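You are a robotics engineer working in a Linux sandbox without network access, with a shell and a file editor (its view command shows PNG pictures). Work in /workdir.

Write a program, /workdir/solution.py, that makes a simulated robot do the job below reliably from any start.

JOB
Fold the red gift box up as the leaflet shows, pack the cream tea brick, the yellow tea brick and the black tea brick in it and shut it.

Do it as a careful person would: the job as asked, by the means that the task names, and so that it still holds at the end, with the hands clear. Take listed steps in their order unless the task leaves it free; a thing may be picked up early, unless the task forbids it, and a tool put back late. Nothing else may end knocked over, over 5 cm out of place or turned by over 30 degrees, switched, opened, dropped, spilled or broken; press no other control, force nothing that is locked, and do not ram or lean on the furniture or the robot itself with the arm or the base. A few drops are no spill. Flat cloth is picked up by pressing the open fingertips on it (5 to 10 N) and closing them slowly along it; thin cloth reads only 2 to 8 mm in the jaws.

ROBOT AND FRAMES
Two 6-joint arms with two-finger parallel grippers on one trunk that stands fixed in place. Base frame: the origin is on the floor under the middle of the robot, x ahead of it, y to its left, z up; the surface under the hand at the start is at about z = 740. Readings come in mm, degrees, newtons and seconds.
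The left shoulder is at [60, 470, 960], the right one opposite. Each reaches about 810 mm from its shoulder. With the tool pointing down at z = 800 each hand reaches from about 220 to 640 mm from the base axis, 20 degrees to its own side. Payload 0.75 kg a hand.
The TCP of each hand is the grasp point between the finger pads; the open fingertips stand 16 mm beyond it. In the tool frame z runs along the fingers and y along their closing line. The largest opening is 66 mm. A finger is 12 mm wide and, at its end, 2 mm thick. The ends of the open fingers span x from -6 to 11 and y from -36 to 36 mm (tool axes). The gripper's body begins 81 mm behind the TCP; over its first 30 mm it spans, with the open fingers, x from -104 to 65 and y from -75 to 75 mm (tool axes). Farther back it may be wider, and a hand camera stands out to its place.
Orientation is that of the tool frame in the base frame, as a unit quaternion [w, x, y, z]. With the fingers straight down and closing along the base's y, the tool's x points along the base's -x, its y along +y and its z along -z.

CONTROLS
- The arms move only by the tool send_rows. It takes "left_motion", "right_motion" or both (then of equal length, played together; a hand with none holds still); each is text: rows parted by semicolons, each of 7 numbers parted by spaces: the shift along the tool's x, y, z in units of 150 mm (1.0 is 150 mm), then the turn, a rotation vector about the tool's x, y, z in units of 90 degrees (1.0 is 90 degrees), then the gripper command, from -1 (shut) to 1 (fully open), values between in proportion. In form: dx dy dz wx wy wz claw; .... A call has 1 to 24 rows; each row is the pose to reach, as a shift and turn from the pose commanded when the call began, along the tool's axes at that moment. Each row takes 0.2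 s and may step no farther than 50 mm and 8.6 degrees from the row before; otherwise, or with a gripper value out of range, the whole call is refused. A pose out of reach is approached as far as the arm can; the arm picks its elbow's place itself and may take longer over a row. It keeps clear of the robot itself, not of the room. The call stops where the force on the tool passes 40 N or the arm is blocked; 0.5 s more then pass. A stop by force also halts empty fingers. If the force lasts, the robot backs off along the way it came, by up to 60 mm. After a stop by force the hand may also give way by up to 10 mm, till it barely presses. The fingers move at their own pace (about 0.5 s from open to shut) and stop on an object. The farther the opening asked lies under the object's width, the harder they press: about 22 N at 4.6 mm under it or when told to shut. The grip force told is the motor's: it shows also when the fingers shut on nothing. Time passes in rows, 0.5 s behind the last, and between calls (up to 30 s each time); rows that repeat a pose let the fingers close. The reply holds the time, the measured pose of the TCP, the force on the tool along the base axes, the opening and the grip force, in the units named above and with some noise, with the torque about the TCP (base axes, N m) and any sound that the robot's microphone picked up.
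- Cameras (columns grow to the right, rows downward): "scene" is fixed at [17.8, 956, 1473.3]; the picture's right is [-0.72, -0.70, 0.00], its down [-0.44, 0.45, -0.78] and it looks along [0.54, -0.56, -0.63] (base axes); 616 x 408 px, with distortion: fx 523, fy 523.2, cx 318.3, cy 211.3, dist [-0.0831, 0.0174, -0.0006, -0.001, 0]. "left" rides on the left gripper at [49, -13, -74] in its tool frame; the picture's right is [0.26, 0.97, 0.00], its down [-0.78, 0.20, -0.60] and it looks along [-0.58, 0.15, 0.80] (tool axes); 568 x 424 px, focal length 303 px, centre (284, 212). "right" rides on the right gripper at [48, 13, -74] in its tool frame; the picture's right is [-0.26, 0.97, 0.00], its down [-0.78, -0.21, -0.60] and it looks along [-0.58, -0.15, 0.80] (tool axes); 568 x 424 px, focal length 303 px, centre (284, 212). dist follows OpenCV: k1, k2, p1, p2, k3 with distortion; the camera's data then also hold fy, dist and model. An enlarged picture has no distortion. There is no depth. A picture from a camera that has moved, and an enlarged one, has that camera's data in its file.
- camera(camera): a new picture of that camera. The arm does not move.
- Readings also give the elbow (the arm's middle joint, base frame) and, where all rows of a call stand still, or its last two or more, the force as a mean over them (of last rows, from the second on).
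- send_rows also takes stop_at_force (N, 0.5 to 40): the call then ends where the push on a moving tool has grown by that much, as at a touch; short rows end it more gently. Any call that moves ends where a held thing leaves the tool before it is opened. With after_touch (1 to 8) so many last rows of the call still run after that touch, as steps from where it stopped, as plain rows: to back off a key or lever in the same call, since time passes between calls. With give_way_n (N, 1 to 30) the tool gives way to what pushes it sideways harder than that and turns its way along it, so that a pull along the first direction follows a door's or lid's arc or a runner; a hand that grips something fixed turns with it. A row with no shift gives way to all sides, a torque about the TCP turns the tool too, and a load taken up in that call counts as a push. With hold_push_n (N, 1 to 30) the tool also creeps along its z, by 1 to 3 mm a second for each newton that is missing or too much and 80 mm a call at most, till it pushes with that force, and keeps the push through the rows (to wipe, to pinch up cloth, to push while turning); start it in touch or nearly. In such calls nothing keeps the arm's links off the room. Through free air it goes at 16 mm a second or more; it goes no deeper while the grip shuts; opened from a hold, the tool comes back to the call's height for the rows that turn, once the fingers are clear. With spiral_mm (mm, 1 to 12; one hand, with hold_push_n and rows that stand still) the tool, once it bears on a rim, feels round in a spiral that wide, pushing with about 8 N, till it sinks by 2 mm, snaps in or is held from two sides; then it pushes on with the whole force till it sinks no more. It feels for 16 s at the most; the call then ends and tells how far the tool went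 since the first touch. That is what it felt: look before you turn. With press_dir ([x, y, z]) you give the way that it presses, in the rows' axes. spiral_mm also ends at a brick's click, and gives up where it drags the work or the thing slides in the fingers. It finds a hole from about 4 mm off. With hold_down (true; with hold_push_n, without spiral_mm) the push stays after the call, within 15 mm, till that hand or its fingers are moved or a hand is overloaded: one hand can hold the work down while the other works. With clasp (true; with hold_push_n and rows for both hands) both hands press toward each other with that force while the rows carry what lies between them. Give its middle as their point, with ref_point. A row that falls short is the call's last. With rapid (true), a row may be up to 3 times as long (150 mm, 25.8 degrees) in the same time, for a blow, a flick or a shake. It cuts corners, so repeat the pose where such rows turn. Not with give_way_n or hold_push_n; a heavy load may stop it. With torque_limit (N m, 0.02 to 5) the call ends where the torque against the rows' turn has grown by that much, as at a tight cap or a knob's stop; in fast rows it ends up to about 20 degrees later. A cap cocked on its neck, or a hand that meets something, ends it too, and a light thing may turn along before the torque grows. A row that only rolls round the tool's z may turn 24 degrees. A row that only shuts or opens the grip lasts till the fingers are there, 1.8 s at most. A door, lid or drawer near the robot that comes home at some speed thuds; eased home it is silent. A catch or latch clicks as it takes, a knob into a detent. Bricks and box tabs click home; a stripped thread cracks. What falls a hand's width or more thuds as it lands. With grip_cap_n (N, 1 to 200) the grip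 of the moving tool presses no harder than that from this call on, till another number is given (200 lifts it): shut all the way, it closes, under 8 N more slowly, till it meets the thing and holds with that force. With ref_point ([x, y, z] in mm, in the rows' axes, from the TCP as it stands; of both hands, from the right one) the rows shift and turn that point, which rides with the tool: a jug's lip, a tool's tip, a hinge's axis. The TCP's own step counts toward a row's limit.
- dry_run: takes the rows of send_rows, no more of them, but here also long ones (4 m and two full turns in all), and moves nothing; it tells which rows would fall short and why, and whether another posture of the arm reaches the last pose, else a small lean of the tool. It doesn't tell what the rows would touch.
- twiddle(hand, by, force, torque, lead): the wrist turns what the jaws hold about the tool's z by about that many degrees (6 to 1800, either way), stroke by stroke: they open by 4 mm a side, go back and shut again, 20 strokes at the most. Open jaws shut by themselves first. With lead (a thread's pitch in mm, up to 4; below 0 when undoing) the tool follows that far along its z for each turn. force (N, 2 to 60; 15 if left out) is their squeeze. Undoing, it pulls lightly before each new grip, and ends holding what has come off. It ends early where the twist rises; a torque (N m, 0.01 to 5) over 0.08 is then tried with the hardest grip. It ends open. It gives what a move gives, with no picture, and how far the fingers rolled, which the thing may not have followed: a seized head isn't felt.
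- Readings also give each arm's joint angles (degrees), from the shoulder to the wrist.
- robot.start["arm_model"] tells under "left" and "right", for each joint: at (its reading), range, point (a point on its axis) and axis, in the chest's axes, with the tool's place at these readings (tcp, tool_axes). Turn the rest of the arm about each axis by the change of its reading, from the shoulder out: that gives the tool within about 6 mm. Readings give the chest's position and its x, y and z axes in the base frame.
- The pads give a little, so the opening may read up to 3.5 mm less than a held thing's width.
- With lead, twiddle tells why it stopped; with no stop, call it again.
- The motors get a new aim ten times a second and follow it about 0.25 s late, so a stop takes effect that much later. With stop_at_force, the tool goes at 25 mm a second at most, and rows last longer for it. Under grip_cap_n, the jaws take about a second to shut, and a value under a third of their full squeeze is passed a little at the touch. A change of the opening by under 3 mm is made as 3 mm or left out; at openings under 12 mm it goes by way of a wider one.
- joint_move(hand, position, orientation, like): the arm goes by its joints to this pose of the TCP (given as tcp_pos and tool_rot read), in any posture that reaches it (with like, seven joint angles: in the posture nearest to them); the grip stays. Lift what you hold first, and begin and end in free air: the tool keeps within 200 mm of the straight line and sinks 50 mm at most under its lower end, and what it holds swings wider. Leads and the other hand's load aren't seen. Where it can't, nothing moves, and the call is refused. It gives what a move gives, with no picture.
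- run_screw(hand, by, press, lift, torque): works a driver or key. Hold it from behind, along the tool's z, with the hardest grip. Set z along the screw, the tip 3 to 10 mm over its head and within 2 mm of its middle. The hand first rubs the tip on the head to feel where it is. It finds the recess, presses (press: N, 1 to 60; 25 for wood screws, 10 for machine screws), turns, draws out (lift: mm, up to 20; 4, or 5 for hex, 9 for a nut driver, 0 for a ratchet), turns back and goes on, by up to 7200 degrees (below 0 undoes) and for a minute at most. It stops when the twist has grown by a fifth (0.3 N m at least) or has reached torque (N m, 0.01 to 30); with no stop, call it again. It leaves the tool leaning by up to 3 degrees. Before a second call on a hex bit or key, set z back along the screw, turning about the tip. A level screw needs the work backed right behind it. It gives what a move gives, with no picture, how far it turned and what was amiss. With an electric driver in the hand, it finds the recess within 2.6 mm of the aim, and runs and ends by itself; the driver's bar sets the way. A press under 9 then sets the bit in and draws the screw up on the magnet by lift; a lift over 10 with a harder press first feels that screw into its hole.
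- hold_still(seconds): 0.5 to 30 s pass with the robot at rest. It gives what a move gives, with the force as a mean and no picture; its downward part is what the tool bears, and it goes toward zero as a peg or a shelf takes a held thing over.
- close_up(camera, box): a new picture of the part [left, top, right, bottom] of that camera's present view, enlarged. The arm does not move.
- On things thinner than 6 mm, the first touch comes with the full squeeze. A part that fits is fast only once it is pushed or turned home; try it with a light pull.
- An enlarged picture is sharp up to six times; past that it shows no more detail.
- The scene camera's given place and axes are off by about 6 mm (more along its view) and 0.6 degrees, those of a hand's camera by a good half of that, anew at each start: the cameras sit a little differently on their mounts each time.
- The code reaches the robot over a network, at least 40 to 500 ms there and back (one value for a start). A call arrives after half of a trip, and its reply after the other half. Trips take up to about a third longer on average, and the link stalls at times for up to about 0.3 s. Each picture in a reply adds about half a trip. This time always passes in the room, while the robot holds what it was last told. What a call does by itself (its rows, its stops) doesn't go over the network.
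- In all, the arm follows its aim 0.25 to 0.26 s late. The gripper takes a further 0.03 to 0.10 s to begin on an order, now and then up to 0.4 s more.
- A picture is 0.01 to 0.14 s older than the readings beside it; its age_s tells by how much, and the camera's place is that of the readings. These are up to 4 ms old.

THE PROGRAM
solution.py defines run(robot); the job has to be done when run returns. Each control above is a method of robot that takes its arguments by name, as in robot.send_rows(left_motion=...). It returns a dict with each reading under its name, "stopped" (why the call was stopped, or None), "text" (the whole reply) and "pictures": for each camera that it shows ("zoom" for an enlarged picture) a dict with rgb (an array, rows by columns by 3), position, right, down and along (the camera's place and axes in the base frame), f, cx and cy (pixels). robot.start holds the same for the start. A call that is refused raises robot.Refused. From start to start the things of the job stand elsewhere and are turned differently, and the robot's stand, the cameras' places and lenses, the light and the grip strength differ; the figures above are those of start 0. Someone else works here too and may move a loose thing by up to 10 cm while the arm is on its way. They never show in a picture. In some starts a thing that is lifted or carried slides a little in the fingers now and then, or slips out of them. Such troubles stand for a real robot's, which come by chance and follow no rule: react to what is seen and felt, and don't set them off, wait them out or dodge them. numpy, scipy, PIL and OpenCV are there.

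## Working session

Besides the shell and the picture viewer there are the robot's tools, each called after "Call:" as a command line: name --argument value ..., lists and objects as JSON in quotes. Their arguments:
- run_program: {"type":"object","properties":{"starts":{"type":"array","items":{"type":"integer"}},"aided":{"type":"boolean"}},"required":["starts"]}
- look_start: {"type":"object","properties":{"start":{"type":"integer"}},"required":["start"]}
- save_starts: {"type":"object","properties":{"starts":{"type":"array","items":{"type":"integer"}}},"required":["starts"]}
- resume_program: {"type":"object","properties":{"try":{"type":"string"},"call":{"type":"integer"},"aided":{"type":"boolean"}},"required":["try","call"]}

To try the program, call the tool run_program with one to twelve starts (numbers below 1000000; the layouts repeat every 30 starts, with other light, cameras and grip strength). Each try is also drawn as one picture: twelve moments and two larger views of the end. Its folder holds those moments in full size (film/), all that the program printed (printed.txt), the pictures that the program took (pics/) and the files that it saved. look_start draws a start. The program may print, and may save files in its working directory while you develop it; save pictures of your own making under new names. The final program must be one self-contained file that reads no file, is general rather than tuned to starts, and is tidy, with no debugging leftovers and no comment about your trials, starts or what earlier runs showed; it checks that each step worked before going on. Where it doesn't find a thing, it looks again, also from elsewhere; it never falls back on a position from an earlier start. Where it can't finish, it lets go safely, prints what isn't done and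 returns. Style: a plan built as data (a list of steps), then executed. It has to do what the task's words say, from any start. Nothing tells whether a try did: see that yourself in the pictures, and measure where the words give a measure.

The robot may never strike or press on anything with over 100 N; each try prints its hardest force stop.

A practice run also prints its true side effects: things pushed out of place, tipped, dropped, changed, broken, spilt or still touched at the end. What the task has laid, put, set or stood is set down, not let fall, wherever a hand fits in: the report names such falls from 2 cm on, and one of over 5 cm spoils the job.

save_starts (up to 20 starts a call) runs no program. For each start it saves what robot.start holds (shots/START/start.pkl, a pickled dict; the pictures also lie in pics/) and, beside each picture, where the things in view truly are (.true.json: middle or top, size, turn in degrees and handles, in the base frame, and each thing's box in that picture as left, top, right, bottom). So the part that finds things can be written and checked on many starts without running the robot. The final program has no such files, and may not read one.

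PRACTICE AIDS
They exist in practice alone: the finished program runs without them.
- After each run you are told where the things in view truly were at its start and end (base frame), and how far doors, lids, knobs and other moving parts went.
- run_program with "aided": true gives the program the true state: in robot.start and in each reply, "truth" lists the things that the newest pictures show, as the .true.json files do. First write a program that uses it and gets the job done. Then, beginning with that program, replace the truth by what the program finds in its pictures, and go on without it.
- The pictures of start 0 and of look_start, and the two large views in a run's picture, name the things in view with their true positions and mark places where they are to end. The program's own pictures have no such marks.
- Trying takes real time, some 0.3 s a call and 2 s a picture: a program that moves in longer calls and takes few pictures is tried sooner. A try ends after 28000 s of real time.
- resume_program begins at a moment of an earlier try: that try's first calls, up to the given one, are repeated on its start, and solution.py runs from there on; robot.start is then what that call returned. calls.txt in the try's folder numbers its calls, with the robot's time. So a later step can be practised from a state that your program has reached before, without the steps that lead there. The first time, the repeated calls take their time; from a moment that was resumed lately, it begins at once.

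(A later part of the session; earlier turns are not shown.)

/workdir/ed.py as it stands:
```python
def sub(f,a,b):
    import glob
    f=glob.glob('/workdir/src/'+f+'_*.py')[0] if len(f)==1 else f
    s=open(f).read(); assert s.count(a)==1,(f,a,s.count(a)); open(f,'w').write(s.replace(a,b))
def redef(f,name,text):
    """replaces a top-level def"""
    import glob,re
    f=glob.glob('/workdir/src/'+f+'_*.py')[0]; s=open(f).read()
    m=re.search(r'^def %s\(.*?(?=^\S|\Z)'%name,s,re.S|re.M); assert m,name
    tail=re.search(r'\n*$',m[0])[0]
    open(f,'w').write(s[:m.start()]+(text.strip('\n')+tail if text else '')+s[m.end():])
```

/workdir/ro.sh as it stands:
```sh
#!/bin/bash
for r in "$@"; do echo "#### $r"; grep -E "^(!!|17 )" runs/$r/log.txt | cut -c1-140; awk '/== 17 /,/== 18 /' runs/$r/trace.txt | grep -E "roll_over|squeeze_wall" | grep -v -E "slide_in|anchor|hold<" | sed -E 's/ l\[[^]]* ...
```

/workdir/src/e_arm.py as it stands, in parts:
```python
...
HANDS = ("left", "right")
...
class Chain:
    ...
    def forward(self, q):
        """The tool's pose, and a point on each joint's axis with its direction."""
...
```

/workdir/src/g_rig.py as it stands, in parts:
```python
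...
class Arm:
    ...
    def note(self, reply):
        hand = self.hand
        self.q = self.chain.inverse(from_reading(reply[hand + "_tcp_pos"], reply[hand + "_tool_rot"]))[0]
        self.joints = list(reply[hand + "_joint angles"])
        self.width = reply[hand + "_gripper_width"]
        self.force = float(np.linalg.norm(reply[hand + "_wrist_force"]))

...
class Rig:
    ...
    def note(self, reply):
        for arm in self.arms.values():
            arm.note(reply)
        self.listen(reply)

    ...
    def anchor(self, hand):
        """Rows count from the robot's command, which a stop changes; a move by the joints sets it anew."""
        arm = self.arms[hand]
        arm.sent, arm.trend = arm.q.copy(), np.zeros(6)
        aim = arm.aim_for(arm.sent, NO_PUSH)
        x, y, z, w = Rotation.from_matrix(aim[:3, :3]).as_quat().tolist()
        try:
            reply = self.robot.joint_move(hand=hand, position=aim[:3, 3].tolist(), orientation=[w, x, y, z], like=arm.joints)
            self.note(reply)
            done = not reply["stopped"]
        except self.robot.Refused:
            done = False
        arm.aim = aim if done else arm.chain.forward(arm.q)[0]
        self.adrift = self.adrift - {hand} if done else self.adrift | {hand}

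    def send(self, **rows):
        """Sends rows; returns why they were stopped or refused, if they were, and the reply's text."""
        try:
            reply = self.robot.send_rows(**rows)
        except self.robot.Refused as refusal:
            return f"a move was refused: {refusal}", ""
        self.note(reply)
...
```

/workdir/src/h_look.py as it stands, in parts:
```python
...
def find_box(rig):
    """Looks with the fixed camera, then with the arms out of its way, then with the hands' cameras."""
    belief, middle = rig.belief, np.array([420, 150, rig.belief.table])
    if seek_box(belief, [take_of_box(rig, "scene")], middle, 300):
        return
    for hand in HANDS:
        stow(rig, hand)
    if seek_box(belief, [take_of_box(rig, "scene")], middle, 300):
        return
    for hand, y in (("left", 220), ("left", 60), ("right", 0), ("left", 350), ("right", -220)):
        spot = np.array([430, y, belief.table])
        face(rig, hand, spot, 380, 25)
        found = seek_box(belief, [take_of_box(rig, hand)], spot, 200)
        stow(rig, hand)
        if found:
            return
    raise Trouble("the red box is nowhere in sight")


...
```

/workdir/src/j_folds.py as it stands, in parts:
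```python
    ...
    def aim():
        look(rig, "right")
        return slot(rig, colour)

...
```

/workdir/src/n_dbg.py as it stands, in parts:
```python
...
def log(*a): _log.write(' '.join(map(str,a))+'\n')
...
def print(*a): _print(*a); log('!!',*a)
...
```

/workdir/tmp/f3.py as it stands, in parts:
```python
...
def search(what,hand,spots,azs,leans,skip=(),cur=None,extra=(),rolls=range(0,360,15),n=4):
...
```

```bash
cd /workdir && cat > tmp/ears.sh <<'EE'
for d in runs/$1_start*; do python3 - $d <<'E'
import sys,re
d=sys.argv[1]; L=open(d+'/log.txt').read(); T=open(d+'/trace.txt').read()
def last(k,step):
    m=re.search(r'^%d .*?\b%s=(-?\d+)'%(step,k),L,re.M); return m[1] if m else '?'
seg=T[T.find('== 17 '):]; seg=seg[:seg.find('== 18 ')] if '== 18 ' in seg else seg
first=seg[:seg.find('squeeze_wall')]
P=r'r\[[^]]*\] lag\[[^]]*\] w[\d.]+ F\[\s*(-?\d+) +(-?\d+) +(-?\d+)'
fz=[float(re.findall(P,l)[0][2]) for l in first.splitlines() if 'follow<roll_over' in l and 'send' in l and re.findall(P,l)]
r=[int(x) for x in re.findall(r'rfe=(\d+)',first)]; l=[int(x) for x in re.findall(r'lfe=(\d+)',first)]
print(d[5:],'ls',last('ls',7),'rs',last('rs',8),'max lfe',max(l,default=0),'rfe',max(r,default=0),'Fz',max(fz,default=0),'retries',L.count('!! lock'))
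E
done
EE
bash tmp/ears.sh 120; for s in 88 84; do awk '/== 8 /,/== 9 /' runs/120_start$s/trace.txt | grep -E "follow<sweep|send<sweep|look" | sed -E 's/ l\[[^]]*\] lag\[[^]]*\] w0.0 F\[[^]]*\]//' | cut -c1-170; grep -E "^(7|8) " runs/120_start$s/log.txt | cut -c1-200; done; ./ro.sh 120_start24
```

```text
120_start24 ls 84 rs 84 max lfe 100 rfe 101 Fz 9.0 retries 1
120_start45 ls 84 rs 85 max lfe 102 rfe 101 Fz 10.0 retries 0
120_start7 ls 88 rs 86 max lfe 99 rfe 101 Fz 8.0 retries 0
120_start84 ls 83 rs 87 max lfe 102 rfe 99 Fz 10.0 retries 0
120_start88 ls 83 rs 86 max lfe 102 rfe 100 Fz 9.0 retries 0
292 449s take_of_box<look<approach | 
   look r 150/175 [ 1.2  2.9 -0.2] d0.012
299 459s take_of_box<look<approach | 
   look l 29/52 [ 0.9 -0.4  0.2] d0.020
301 462s send<follow<sweep r[116 -2 34] lag[-2 2 4] w54.8 F[ 6 -4 -10 2] | rs=30 y=-3
302 463s send<follow<sweep r[114 -2 36] lag[-1 2 2] w54.8 F[6 -4 -9 2] | rs=32
303 464s send<follow<sweep r[102 1 45] lag[-1 -1 -0] w34.5 F[4 -1 -9 2] | rs=68 x=357
304 466s send<follow<sweep r[81 1 44] lag[0 -1 -2] w23.5 F[10 -7 4 1] | rs=104
305 467s send<follow<sweep r[80 1 44] lag[1 -1 -2] w23.5 F[10 -7 5 1] | rs=106
306 469s send<follow<sweep r[64 1 30] lag[-2 -1 -3] w23.3 F[12 -6 13 0] | rs=138 rfe=-5 rbe=-5 y=-4
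307 469s send<follow<sweep r[62 1 28] lag[0 -1 -1] w23.3 F[12 -8 12 0] | rs=141 rfe=-12 rbe=-12
308 470s send<follow<sweep r[61 1 26] lag[-1 -1 -3] w23.3 F[15 -7 17 0] | rs=145 rfe=-21 rbe=-21
309 471s send<follow<sweep r[59 1 25] lag[0 -1 -2] w23.3 F[12 -5 15 0] | rs=148 rfe=-30 rbe=-30
310 475s send<sweep r[120 -1 89] lag[-1 1 1] w23.3 F[-8 9 -6 0] | rs=80 rfe=-12 rbe=-12
344 526s take_of_box<look<approach | 
   look r 192/216 [-1.2  1.   0.4] d0.007
351 536s take_of_box<look<approach | 
   look l 29/29 [ 1.4 -1.2  0. ] d0.019
353 539s send<follow<sweep r[91 -2 42] lag[-2 2 1] w24.9 F[9 -8 4 0] | rs=91
354 540s send<follow<sweep r[90 0 42] lag[-2 0 1] w24.9 F[8 -7 3 0] | rs=93
355 542s send<follow<sweep r[66 1 33] lag[0 -1 -1] w24.6 F[8 -7 7 0] | rs=132
356 543s send<follow<sweep r[59 1 25] lag[-1 -1 -6] w24.6 F[17 -11 18 0] | rs=148 rfe=-29 rbe=-29
357 544s send<follow<sweep r[58 1 23] lag[1 -1 -3] w24.4 F[14 -9 15 0] | rs=153 rfe=-49 rbe=-49
358 548s send<sweep r[121 1 90] lag[0 -1 -0] w24.6 F[-7 8 -6 0] | rs=86 rfe=-27 rbe=-27
7 fold the left side up [289 442s/339s] box [357.  -4.] -90 err [ 1.7 -2.9  0.6] 0.1 ls=83(84) lfe=-28(-29) lbe=-28(-28)
8 fold the right side up [375 570s/441s] box [357.   1.] -90 err [ 0.7 -1.5  0.8] -0.0 rs=86(86) rfe=-27(-27) rbe=-27(-27)
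422 598s take_of_box<look<approach | 
   look r 155/165 [ 0.6  0.8 -0.4] d0.008
429 607s take_of_box<look<approach | 
   look l 14/38 [ 1.7 -0.6  0.9] d0.018
431 610s send<follow<sweep r[115 0 34] lag[-1 0 4] w54.9 F[ 5 -2 -10 2] | rs=31
432 611s send<follow<sweep r[113 0 37] lag[0 0 1] w54.7 F[ 0 3 -11 2] | rs=35
433 612s send<follow<sweep r[103 0 43] lag[-2 0 1] w34.6 F[ 4 0 -11 1] | rs=67
434 613s send<follow<sweep r[102 0 44] lag[-1 0 1] w34.7 F[ 2 1 -11 2] | rs=69
435 615s send<follow<sweep r[79 1 47] lag[2 -1 -5] w23.5 F[11 -7 5 1] | rs=107
436 616s send<follow<sweep r[79 0 43] lag[2 0 -2] w23.4 F[9 -7 5 0] | rs=108
437 617s send<follow<sweep r[64 1 30] lag[-1 -1 -2] w23.3 F[13 -8 12 0] | rs=139 rfe=-6 rbe=-6
438 618s send<follow<sweep r[62 1 28] lag[0 -1 -1] w23.1 F[13 -9 12 0] | rs=142 rfe=-14 rbe=-14
439 619s send<follow<sweep r[61 1 26] lag[-1 -1 -3] w23.3 F[17 -13 18 1] | rs=146 rfe=-23 rbe=-23
440 620s send<follow<sweep r[59 1 24] lag[1 -1 -2] w23.1 F[15 -9 18 0] | rs=149 rfe=-34 rbe=-34
441 624s send<sweep r[118 0 89] lag[1 0 1] w23.1 F[-8 9 -6 0] | rs=81 rfe=-18 rbe=-18
475 672s take_of_box<look<approach | 
   look r 189/220 [-0.2 -0.6 -0. ] d0.004
482 681s take_of_box<look<approach | 
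   look l 28/28 [ 0.6 -0.1  0.3] d0.014
484 684s send<follow<sweep r[89 0 43] lag[-1 0 0] w24.2 F[8 -8 3 0] | rs=98
485 686s send<follow<sweep r[66 0 31] lag[0 0 1] w24.2 F[9 -7 6 0] | rs=138
486 687s send<follow<sweep r[61 0 24] lag[-2 0 -5] w24.4 F[19 -13 19 1] | rs=150 rfe=-38 rbe=-38
487 688s send<follow<sweep r[58 0 20] lag[0 0 -0] w24.1 F[15 -9 15 0] | rs=158 rfe=-68 rbe=-68
488 692s send<sweep r[120 0 88] lag[1 0 1] w24.1 F[-7 9 -6 0] | rs=87 rfe=-33 rbe=-33
7 fold the left side up [419 591s/467s] box [364.  -0.] -90 err [-9.  -3.4  1.7] -0.1 ls=83(84) lfe=-32(-33) lbe=-32(-33)
8 fold the right side up [505 712s/560s] box [365.   4.] -90 err [-8.3 -1.2  1.3] -0.1 rs=87(87) rfe=-33(-33) rbe=-33(-33)
#### 120_start24
!! lock the front wall: the right hand does not hold what it should (opening 17 mm)
17 lock the front wall [797 1330s/1154s] box [411.  37.] 1 err [-7.1 -0.8  1.5] 0.2 front=89(89) top=86(89) inner=93(91) rs=89(88) rfe=90(89
690 roll_over r[ 1 -45 59] lag[-1 3 2] w66.0 F[-10 -15 2 1] | front=80 top=52 rs=76 rfe=87 lfe=87
691 follow r[ 2 -50 60] lag[-2 1 0] w66.0 F[3 -2 2 0] | front=84 top=49 rfe=92 lfe=92
692 follow r[ 1 -53 55] lag[-1 0 -1] w50.3 F[1 -1 3 1] | front=86 top=48 rfe=94 lfe=94
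693 follow r[-2 -59 52] lag[2 -2 1] w47.6 F[-2 -5 -7 0] | front=76 top=57 rfe=86 lfe=86
694 follow r[-1 -55 49] lag[1 -2 -1] w44.5 F[-4 -3 -4 0] | front=79 top=68 inner=3 rs=79 rfe=92 lfe=92
695 follow r[0 -55 42] lag[0 0 -0] w39.4 F[-9 -9 6 1] | front=77 top=87 inner=6 rs=86 rfe=93 lfe=93
696 follow r[0 -50 39] lag[0 3 3] w42.5 F[-10 -11 5 0] | front=84 rs=88 rfe=101 lfe=100
697 follow r[-1 -49 39] lag[1 2 3] w42.5 F[-3 -5 5 0] | yaw=1
698 follow r[-1 -49 39] lag[1 2 3] w42.5 F[-8 -11 2 0] | 
699 follow r[-1 -46 37] lag[1 0 -1] w40.8 F[-10 -12 7 2] | front=88 top=91 rs=90 rfe=98 lfe=98
700 follow r[0 -47 32] lag[0 0 -0] w37.7 F[-11 -13 6 1] | front=89 top=98 inner=12 rs=91 rfe=93 lfe=93
701 withdraw | rfe=90 lfe=91 yaw=2
702 follow r[ 0 -45 29] lag[0 0 -1] w38.1 F[-12 -15 9 1] | top=99 inner=18
703 follow r[ 1 -46 22] lag[-1 0 -2] w33.7 F[-12 -16 9 6] | front=90 inner=33 y=24
704 follow r[0 -49 11] lag[0 0 3] w29.9 F[-3 -4 1 1] | top=97 inner=52 lfe=90 y=23
707 follow r[ 1 -47 20] lag[-1 -2 -7] w28.9 F[13 15 -6 3] | inner=52 x=416 y=25 z=748 tilt=2
708 follow r[ 1 -47 18] lag[-1 -2 -5] w28.9 F[15 17 -4 3] | z=746
709 follow r[ 3 -46 16] lag[-3 -3 -9] w27.5 F[-6 -10 4 1] | front=88 inner=56 x=417 y=29 z=741 tilt=0
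710 follow r[ 3 -46 16] lag[-3 -3 -9] w27.9 F[-6 -7 6 1] | 
711 squeeze_wall r[ 3 -46 17] lag[-3 -4 -10] w22.4 F[-10 -13 3 18] | front=90 top=90 inner=68 rs=89 y=30 z=742
712 squeeze_wall r[ 3 -45 20] lag[-3 -4 -13] w21.4 F[-11 -15 4 17] | top=91 back=2 x=418 y=31 z=743 tilt=1
713 squeeze_wall r[ 5 -44 26] lag[-5 -6 -19] w18.4 F[-12 -14 2 18] | front=89 top=89 inner=72 x=419 y=34 z=742
714 squeeze_wall r[ 6 -43 29] lag[-6 -7 -22] w16.7 F[13 16 4 20] | front=90 top=91 inner=67 back=0 y=36 z=741 tilt=0
746 roll_over r[-1 -43 61] lag[1 0 -0] w66.0 F[-11 -12 4 0] | front=83 top=50 rs=81 rfe=90 lfe=89
747 follow r[ 0 -48 62] lag[0 -1 -2] w66.0 F[2 -1 3 0] | front=86 top=49 rfe=91 lfe=91 y=30
748 follow r[ 1 -53 55] lag[-1 0 -0] w50.7 F[2 0 4 0] | rfe=90 lfe=90
749 follow r[-3 -61 49] lag[3 0 4] w45.6 F[-2 -4 -8 1] | front=72 rfe=86 lfe=86
750 follow r[-2 -61 49] lag[2 0 4] w45.9 F[0 -3 -8 1] | 
751 follow r[-1 -60 52] lag[1 -1 1] w45.9 F[-2 -3 -8 1] | front=76
752 follow r[ 1 -58 49] lag[-1 1 -1] w42.8 F[-1 -2 -8 1] | x=422
753 follow r[ 1 -56 44] lag[-1 1 -2] w39.8 F[-10 -11 4 0] | top=57 rfe=88 lfe=88
754 follow r[ 1 -50 41] lag[-1 3 1] w43.9 F[-13 -14 5 1] | front=82 rs=83 rfe=95 lfe=95
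755 follow r[0 -48 33] lag[0 2 4] w39.1 F[-12 -13 4 1] | front=86 top=66 inner=48 rs=86 rfe=89 lfe=89
756 follow r[0 -48 33] lag[0 2 4] w39.1 F[-9 -12 4 1] | 
757 follow r[0 -48 33] lag[0 2 4] w39.4 F[-10 -15 2 1] | 
758 follow r[-1 -48 31] lag[1 1 1] w36.7 F[-13 -17 4 3] | front=88 top=69 inner=51 rfe=91 lfe=91
759 withdraw | front=86 top=71 rs=87 rfe=89 lfe=89 x=421 y=31
762 withdraw | 
763 follow r[-1 -42 30] lag[1 -3 -2] w39.4 F[-13 -16 3 0] | front=85 inner=52 x=422 y=36 z=741
764 follow r[-1 -42 30] lag[1 -3 -2] w39.4 F[0 -1 6 1] | 
765 follow r[-1 -45 21] lag[1 -1 -0] w32.6 F[-14 -18 5 1] | front=87 top=82 inner=59 rs=89 x=421 y=34
766 follow r[ 0 -50 10] lag[0 1 3] w25.5 F[13 17 0 2] | front=88 top=93 inner=64 x=422 y=32 z=742
767 follow r[ 0 -50 10] lag[0 1 4] w26.9 F[9 9 -3 2] | inner=63 y=31
768 follow r[ 1 -47 18] lag[-1 -2 -11] w26.5 F[-15 -21 2 2] | inner=64 back=2 y=34 z=746 tilt=3
769 follow r[-1 -50 6] lag[1 1 1] w24.1 F[-9 -12 2 12] | front=90 top=86 inner=76 back=1 x=421 y=33 z=742 tilt=1
770 squeeze_wall r[-1 -51 7] lag[1 2 0] w8.8 F[-12 -13 3 20] | top=71 inner=109 lbe=101 y=39 z=743 tilt=2
771 squeeze_wall r[-1 -61 3] lag[1 3 3] w8.8 F[17 19 -6 11] | top=73 inner=108 back=0 y=36 tilt=1
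```

```bash
cd /workdir && grep -E "^(70[3-9]|75[89]|76[0-3]) " runs/120_start24/trace.txt | cut -c1-200; grep -E "\[(70[0-9]|75[89]|76[0-3])\]" runs/120_start24/log.txt | cut -c1-420; sed -n '704,708p' runs/120_start24/calls.txt | cut -c1-300
```

```text
703 1172s send<follow<roll_over r[ 1 -46 22] lag[-1 0 -2] w33.7 F[-12 -16 9 6] | front=90 inner=33 y=24
704 1173s send<follow<roll_over r[0 -49 11] lag[0 0 3] w29.9 F[-3 -4 1 1] | top=97 inner=52 lfe=90 y=23
705 1174s anchor<follow<roll_over l[-3 116 97] lag[0 0 0] w0.0 F[3 -1 -1 16] | inner=53 y=24 z=742
706 1175s anchor<follow<roll_over r[0 -49 11] lag[0 0 -0] w28.2 F[-3 -5 0 2] | front=90 z=741
707 1176s send<follow<roll_over r[ 1 -47 20] lag[-1 -2 -7] w28.9 F[13 15 -6 3] | inner=52 x=416 y=25 z=748 tilt=2
708 1177s send<follow<roll_over r[ 1 -47 18] lag[-1 -2 -5] w28.9 F[15 17 -4 3] | z=746
709 1179s send<follow<roll_over r[ 3 -46 16] lag[-3 -3 -9] w27.5 F[-6 -10 4 1] | front=88 inner=56 x=417 y=29 z=741 tilt=0
758 1271s send<follow<roll_over l[-1 24 2] lag[0 1 -1] w0.0 F[-6 9 22 15] r[-1 -48 31] lag[1 1 1] w36.7 F[-13 -17 4 3] | front=88 top=69 inner=51 rfe=91 lfe=91
759 1272s send<withdraw<roll_over l[-2 26 3] lag[1 87 95] w0.0 F[1 0 2 14] | front=86 top=71 rs=87 rfe=89 lfe=89 x=421 y=31
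760 1273s anchor<withdraw<roll_over l[-2 26 3] lag[0 0 0] w0.0 F[-4 1 -1 14] | 
761 1274s anchor<withdraw<roll_over r[-1 -47 31] lag[0 0 -0] w36.0 F[3 1 0 1] | z=742
762 1276s send<withdraw<roll_over l[-2 113 96] lag[0 0 1] w0.0 F[10 -7 -7 15] | 
763 1277s send<follow<roll_over r[-1 -42 30] lag[1 -3 -2] w39.4 F[-13 -16 3 0] | front=85 inner=52 x=422 y=36 z=741
   [704] send<follow<roll_over ['stopped in row 2 (right hand): the held thing left the tool; the commanded pose is now the measured one']
   [706] anchor<follow<roll_over ['stopped (right hand): the held thing left the tool; the commanded pose is now the measured one']
   [759] send<withdraw<roll_over ['stopped in row 1 (right hand): the held thing left the tool; the commanded pose is now the measured one']
704 1173.2 s send_rows
705 1174.1 s joint_move
706 1175.3 s joint_move
707 1176.3 s send_rows
708 1177.2 s send_rows
```

```bash
cd /workdir && python3 - <<'E'
import glob,re
from collections import Counter
c=Counter()
for d in sorted(glob.glob('runs/0[89]*')+glob.glob('runs/1*')):
    try: T=open(d+'/trace.txt').read().splitlines()
    except: continue
    N={int(l.split()[0]):l for l in T if re.match(r'\d+ \d+s',l)}
    ns=sorted(N)
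    for a,b in zip(ns,ns[1:]):
        if b-a>1: c[('gap',re.sub(r'^\d+ \d+s (\S+).*',r'\1',N[a]),re.sub(r'^\d+ \d+s (\S+).*',r'\1',N[b]))]+=1
        if 'anchor' in N[b].split()[2] and 'anchor' not in N[a].split()[2]: c[('anchor after',N[a].split()[2])]+=1
for k,v in c.most_common(40): print(v,k)
E
```

```text
55 ('anchor after', 'take_of_box<find_box<get_bearings')
28 ('anchor after', 'swing<stow<calibrate')
26 ('anchor after', 'send<swing<stow')
22 ('anchor after', 'follow<roll_over<lock_front')
13 ('anchor after', 'send<follow<roll_over')
4 ('anchor after', 'follow<roll_over')
3 ('anchor after', 'carry<move_brick<lay_aside')
3 ('anchor after', 'travel<pick<move_brick')
3 ('anchor after', 'pick<move_brick<lay_aside')
3 ('anchor after', 'carry<move_brick<pack')
2 ('anchor after', 'send<draw_near<drag_brick')
2 ('gap', 'send<swing<calibrate', 'anchor<swing<calibrate')
2 ('anchor after', 'send<swing<calibrate')
2 ('anchor after', 'send<carry<move_brick')
1 ('anchor after', 'bring')
1 ('anchor after', 'slide_in<sweep')
1 ('anchor after', 'send<bring')
1 ('anchor after', 'send<recover')
1 ('anchor after', 'send<squeeze_wall<lock_front')
1 ('anchor after', 'send<slide_in<pinch_ear')
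1 ('anchor after', 'send<rise<let_go')
1 ('anchor after', 'send<withdraw<roll_over')
```

```bash
cd /workdir && python3 - <<'E'
from ed import *
sub('g','''        """Rows count from the robot's command, which a stop changes; a move by the joints sets it anew."""''',
'''        """Rows count from the robot's command, which a stop changes for both hands; a move by the joints sets it anew."""''')
sub('g','''            reply = self.robot.joint_move(hand=hand, position=aim[:3, 3].tolist(), orientation=[w, x, y, z], like=arm.joints)
            self.note(reply)
            done = not reply["stopped"]
        except self.robot.Refused:
            done = False
        arm.aim = aim if done else arm.chain.forward(arm.q)[0]
        self.adrift = self.adrift - {hand} if done else self.adrift | {hand}
''','''            reply = self.robot.joint_move(hand=hand, position=aim[:3, 3].tolist(), orientation=[w, x, y, z], like=arm.joints)
            self.note(reply)
            self.adrift = set(HANDS) if reply["stopped"] else self.adrift - {hand}
        except self.robot.Refused:
            self.adrift.add(hand)
        arm.aim = arm.chain.forward(arm.q)[0] if hand in self.adrift else aim

    def anchor_both(self):
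        """A move by the joints may itself be stopped, so each hand has a second turn."""
        self.adrift = set(HANDS)
        for hand in 2 * HANDS:
            if hand in self.adrift:
                self.anchor(hand)
''')
sub('g','''                for hand in HANDS:
                    self.anchor(hand)
                slip =''','''                self.anchor_both()
                slip =''')
E
grep -n "anchor\|^HANDS" src/[a-k]*.py; grep -n "def calibrate" -A28 src/h_look.py; grep -n "def get_bearings" -A22 src/h_look.py
```

```text
src/e_arm.py:5:HANDS = ("left", "right")
src/g_rig.py:146:    def anchor(self, hand):
src/g_rig.py:160:    def anchor_both(self):
src/g_rig.py:165:                self.anchor(hand)
src/g_rig.py:192:                self.anchor_both()
src/g_rig.py:214:            self.anchor(hand)
101:def calibrate(rig, reaches=USUAL):
102-    """Each hand in turn looks at the blank in several postures, which shows the errors of its joints."""
103-    belief = rig.belief
104-    for hand in HANDS:
105-        stow(rig, hand)
106-    for hand in HANDS:
107-        good = 0
108-        for view in CALIBRATION:
109-            face(rig, hand, apply(belief.box, MIDDLE), *view)
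110-            good += fit_box(belief, [take_of_box(rig, hand)], reaches) >= ENOUGH
111-        stow(rig, hand)
112-        if good < len(CALIBRATION) - 1:
113-            raise Trouble(f"the pictures of the {hand} hand do not agree")
114-
115-
116-def get_bearings(rig):
117-    """From no knowledge: finds how the cameras sit, where the blank lies and how the arms err."""
118-    rig.belief.forget()
119-    for hand in HANDS:
120-        rig.belief.see_fingers(View(hand, rig.robot.start["pictures"][hand]))
121-    find_box(rig)
122-    calibrate(rig, WIDE)
123-
124-
125-def discord(belief, view):
126-    """The share of a picture that is red where the box is not, or the other way round."""
127-    camera = inv(belief.box) @ belief.camera(view)[0]
128-    pixels = np.stack(np.meshgrid(np.arange(6.0, view.width, 12), np.arange(6.0, view.height, 12)), -1)
129-    rays = np.c_[((pixels - view.centre) / view.f).reshape(-1, 2), np.ones(pixels.size // 2)] @ camera[:3, :3].T
116:def get_bearings(rig):
117-    """From no knowledge: finds how the cameras sit, where the blank lies and how the arms err."""
118-    rig.belief.forget()
119-    for hand in HANDS:
120-        rig.belief.see_fingers(View(hand, rig.robot.start["pictures"][hand]))
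121-    find_box(rig)
122-    calibrate(rig, WIDE)
123-
124-
125-def discord(belief, view):
126-    """The share of a picture that is red where the box is not, or the other way round."""
127-    camera = inv(belief.box) @ belief.camera(view)[0]
128-    pixels = np.stack(np.meshgrid(np.arange(6.0, view.width, 12), np.arange(6.0, view.height, 12)), -1)
129-    rays = np.c_[((pixels - view.centre) / view.f).reshape(-1, 2), np.ones(pixels.size // 2)] @ camera[:3, :3].T
130-    red = cast(panel_poses(belief.angles), camera[:3, 3], rays)[2].reshape(pixels.shape[:2])
131-    return np.mean((red != (view.sample(view.redness, pixels) > RED)) & view.shows(pixels))
132-
133-
134-def look(rig, hand):
135-    """A last look from close by, which takes out what is left of the arm's error there."""
136-    belief, view = rig.belief, take_of_box(rig, hand)
137-    belief.loosen(hand + " joints", 0.1)
138-    belief.loosen("box", [1, 1, 0.4, 0, 0, 0])
```

```bash
cd /workdir && awk '/== 1 /,/== 2 /' runs/120_start84/trace.txt | grep -v -E "allows|swing<face|take_of" | cut -c1-190 | head -90; grep -E "^   \[" runs/120_start84/log.txt | cut -c1-200 | head
```

```text
== 1 lay the first brick aside
42 60s send<swing<stow l[127 348 253] lag[0 -1 -0] w66.0 F[-6 2 -2 0] | 
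45 62s spot<look_over<find_brick | 
   spot black [ 512. -161.] err [-9.5  0. ] -1
46 65s send<swing<stow l[129 348 253] lag[-1 -1 -1] w66.0 F[-6 1 -2 0] | 
49 67s spot<look_over<find_brick | 
   spot black [ 509. -158.] err [-13.   3.] -1
50 70s send<swing<stow l[129 348 253] lag[-1 -2 -1] w66.0 F[-4 1 0 0] | 
53 73s spot<look_over<find_brick | 
   spot black [ 518. -158.] err [-4.5  3. ] -1
54 76s send<swing<stow l[129 348 253] lag[-1 -2 -1] w66.0 F[-4 1 0 0] | 
57 79s spot<look_over<find_brick | 
   spot black [ 510. -166.] err [-12.  -5.] -1
58 81s send<swing<stow l[129 348 253] lag[-2 -2 -1] w66.0 F[-3 1 1 0] | 
61 83s spot<look_over<find_brick | 
   spot black [ 513. -153.] err [-9.  8.] -1
62 86s send<swing<stow l[129 348 253] lag[-2 -2 -1] w66.0 F[-3 0 0 0] | 
65 88s spot<look_over<find_brick | 
   spot 
66 90s send<swing<stow l[129 348 253] lag[-2 -2 -1] w66.0 F[-2 1 0 0] | 
69 94s spot<look_over<find_brick | 
   spot cream [ 226. -207.] err [-11.   0.] -2
70 96s send<swing<stow l[129 348 253] lag[-2 -2 -1] w66.0 F[-1 0 0 0] | 
73 98s spot<look_over<find_brick | 
   spot black [ 512. -161.] err [-9.5  0. ] -1
74 101s send<swing<stow l[129 348 253] lag[-2 -2 -0] w66.0 F[-1 1 1 0] | 
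77 103s spot<look_over<find_brick | 
   spot black [ 509. -158.] err [-13.    3.5] -1
78 106s send<swing<stow l[129 348 253] lag[-2 -2 -0] w66.0 F[-2 0 1 0] | 
81 109s spot<look_over<find_brick | 
   spot black [ 517. -158.] err [-5.   3.5] -1
82 112s send<swing<stow l[129 348 253] lag[-2 -1 -0] w66.0 F[-1 1 0 0] | 
85 115s spot<look_over<find_brick | 
   spot black [ 510. -166.] err [-12.  -5.] -1
86 117s send<swing<stow l[129 348 253] lag[-2 -1 -0] w66.0 F[-1 0 0 0] | 
89 120s spot<look_over<find_brick | 
   spot black [ 513. -154.] err [-9.   7.5] -1
90 122s send<swing<stow l[129 348 253] lag[-2 -1 -0] w66.0 F[-1 0 0 0] | 
93 124s spot<look_over<find_brick | 
   spot 
94 126s send<swing<stow l[129 348 253] lag[-2 -1 -0] w66.0 F[-1 1 0 0] | 
97 130s spot<look_over<find_brick | 
   spot cream [ 226. -206.] err [-11.    0.5] -2
98 132s send<swing<stow l[129 348 253] lag[-2 -1 -0] w66.0 F[-1 1 0 0] | 
101 136s spot<look_over<find_brick | 
   spot 
102 139s send<swing<stow l[129 348 252] lag[-2 -1 0] w66.0 F[-1 0 0 0] | 
106 144s spot<look_over<find_brick | 
   spot yellow [ 270. -344.] err [-7.   5.5] -1; cream [ 232. -198.] err [-5.5  9.5] -2
107 147s send<swing<stow l[130 348 252] lag[-2 -1 0] w66.0 F[0 0 0 0] | 
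109 151s send<swing<travel r[-74 -393 100] lag[0 0 0] w66.0 F[1 0 6 0] | 
110 152s send<travel<pick r[-75 -391 53] lag[0 -1 -1] w66.0 F[2 0 5 0] | 
111 152s spot<pick<move_brick | 
   spot yellow [ 268. -351.] err [-8.9 -1.9] -2
112 154s send<pick<move_brick r[-77 -398 27] lag[-1 -2 -1] w53.7 F[3 2 6 0] | 
113 155s send<pick<move_brick r[-77 -399 9] lag[-1 -1 -1] w53.7 F[3 1 6 0] | 
114 156s send<pick<move_brick r[-77 -398 8] lag[-1 -1 0] w43.4 F[3 1 8 14] | 
115 161s send<carry<move_brick r[158 -365 37] lag[1 -1 1] w8.7 F[3 1 1 0] | 
116 162s anchor<carry<move_brick l[130 348 252] lag[0 0 0] w66.0 F[-2 2 -2 0] | 
117 162s anchor<carry<move_brick r[159 -365 36] lag[0 0 0] w0.0 F[-2 -1 -1 16] | 
118 163s send<carry<move_brick r[158 -366 36] lag[1 0 2] w0.0 F[16 4 -5 16] | 
119 165s send<withdraw<back_off r[157 -365 107] lag[2 0 1] w0.0 F[-1 0 -7 16] | 
120 166s send<rise<let_go r[157 -365 189] lag[2 0 1] w0.0 F[-1 0 -7 16] | 
121 167s send<loosen<let_go l[130 348 253] lag[0 0 -1] w66.0 F[-2 -1 -3 0] | 
122 168s send<swing<stow l[128 348 252] lag[-1 -1 1] w66.0 F[12 -3 4 0] | 
125 171s spot<look_over<find_brick | 
   spot yellow [ 486. -282.] err [-11.5  -3. ] -2; black [ 512. -161.] err [-10.   0.] -1
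126 173s send<swing<stow l[127 348 251] lag[1 -1 1] w66.0 F[9 -3 2 0] | 
129 176s spot<look_over<find_brick | 
   spot black [ 509. -158.] err [-13.   3.] -1
130 178s send<swing<stow l[127 348 251] lag[1 -1 1] w66.0 F[7 -2 0 0] | 
133 182s spot<look_over<find_brick | 
   spot yellow [ 490. -278.] err [-7.5  1. ] -2; black [ 517. -158.] err [-5.   3.5] -1
134 184s send<swing<stow l[126 348 252] lag[1 -1 1] w66.0 F[3 0 -2 0] | 
137 187s spot<look_over<find_brick | 
   spot black [ 510. -166.] err [-12.  -5.] -1
138 190s send<swing<stow l[126 348 252] lag[1 -1 0] w66.0 F[3 -1 0 0] | 
141 192s spot<look_over<find_brick | 
   spot black [ 513. -153.] err [-9.  8.] -1; yellow [ 486. -274.] err [-11.5   5.5] -2
142 194s send<swing<stow l[126 347 252] lag[1 -1 0] w66.0 F[3 -1 -1 0] | 
145 196s spot<look_over<find_brick | 
   spot 
146 199s send<swing<stow l[126 347 253] lag[1 -1 -0] w66.0 F[2 -2 -1 0] | 
149 202s spot<look_over<find_brick | 
   spot cream [ 225. -208.] err [-12.   -0.5] -2
150 205s send<swing<stow l[126 347 253] lag[2 -1 -0] w66.0 F[2 0 0 0] | 
152 209s send<swing<travel r[-90 -252 119] lag[-4 1 -19] w65.8 F[2 2 5 0] | 
153 211s send<swing<travel r[-95 -250 100] lag[0 -1 0] w65.8 F[1 1 5 0] | 
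154 212s send<travel<pick r[-94 -250 53] lag[-1 -1 0] w65.8 F[3 2 5 0] | 
155 212s spot<pick<move_brick | 
   [115] send<carry<move_brick ['stopped in row 14 (right hand): the held thing left the tool; the commanded pose is now the measured one']
   [165] send<carry<move_brick ['stopped in row 6 (right hand): the held thing left the tool; the commanded pose is now the measured one']
   [808] send<follow<roll_over ['stopped in row 1 (right hand): the held thing left the tool; the commanded pose is now the measured one']
   [821] send<seat_tabs<lock_front ['heard: click, click']
```

```bash
cd /workdir && ls src; cat src/[a-k]_*.py > solution.py; awk 'length>128{print FILENAME": "FNR}' solution.py; python3 -m pyflakes solution.py 2>&1 | head; python3 -c "import ast;ast.parse(open('solution.py').read())"; mkdir -p snap/121 && cp -r src solution.py snap/121/; diff snap/115/solution.py solution.py
```

```text
a_geom.py
b_box.py
c_view.py
d_fit.py
e_arm.py
f_belief.py
g_rig.py
h_look.py
i_moves.py
j_folds.py
k_plan.py
n_dbg.py
python3.13: No module named pyflakes
919a920
>         self.farther = dict.fromkeys(FOLDS, 0)  # mm by which a sweep goes beyond its angle
933c934
<         """Rows count from the robot's command, which a stop changes; a move by the joints sets it anew."""
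---
>         """Rows count from the robot's command, which a stop changes for both hands; a move by the joints sets it anew."""
941c942
<             done = not reply["stopped"]
---
>             self.adrift = set(HANDS) if reply["stopped"] else self.adrift - {hand}
943,945c944,952
<             done = False
<         arm.aim = aim if done else arm.chain.forward(arm.q)[0]
<         self.adrift = self.adrift - {hand} if done else self.adrift | {hand}
---
>             self.adrift.add(hand)
>         arm.aim = arm.chain.forward(arm.q)[0] if hand in self.adrift else aim
> 
>     def anchor_both(self):
>         """A move by the joints may itself be stopped, so each hand has a second turn."""
>         self.adrift = set(HANDS)
>         for hand in 2 * HANDS:
>             if hand in self.adrift:
>                 self.anchor(hand)
972,973c979
<                 for hand in HANDS:
<                     self.anchor(hand)
---
>                 self.anchor_both()
1178c1184
<             angles[fold] = max([angles[fold], *range(-24 * ("ear" in fold), 125, 3)], key=partial(merit, fold))
---
>             angles[fold] = max([angles[fold], *range(-39 * ("ear" in fold), 125, 3)], key=partial(merit, fold))
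1649c1655,1658
<     """Slides a finger under a panel and sweeps it over to an angle, from which it springs back."""
---
>     """Slides a finger under a panel and sweeps it over to an angle, from which it springs back.
> 
>     Each time that the panel has sprung back too far, the finger goes some mm farther.
>     """
1651a1661,1663
>     first, rest = max(was - 15, 0), springs_back_to(top)
>     if was > 0.75 * rest:
>         rig.farther[name] = min(rig.farther[name] + 3.5, 10)
1655c1667
<         load = 150 / radius * np.clip((angle - was) / (13 + 0.7 * abs(was)), 0, 1)
---
>         onward = np.clip((angle - was) / (13 + 0.7 * abs(was)), 0, 1) * normal
1657c1669
<         return straddle(toward, lean, point, opening, load * normal)
---
>         return straddle(toward, lean, point + rig.farther[name] * onward, opening, 150 / radius * onward)
1659d1670
<     first, rest = max(was - 15, 0), springs_back_to(top)
1667,1668c1678,1679
<     ears = [ear for ear in FOLDS if PANELS[ear].parent == name and abs(angles[ear]) < 20]
<     rig.belief.expect({name: rest, **dict.fromkeys(ears, -11)}, 4)
---
>     ears = [ear for ear in FOLDS if PANELS[ear].parent == name and angles[ear] < 20]
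>     rig.belief.expect({name: rest, **dict.fromkeys(ears, -26)}, 4)
2188,2189c2199,2200
<         act = partial(sweep, hand=side, name=name, top=153, radius=35, along=0 * V, holder=mirrored(SIDE_HOLD, side))
<         plan += [Step(f"fold the {name} up", SIDES, act, {name: (70, 100)})]
---
>         act = partial(sweep, hand=side, name=name, top=158, radius=35, along=0 * V, holder=mirrored(SIDE_HOLD, side))
>         plan += [Step(f"fold the {name} up", SIDES, act, {name: (82, 100)})]
```

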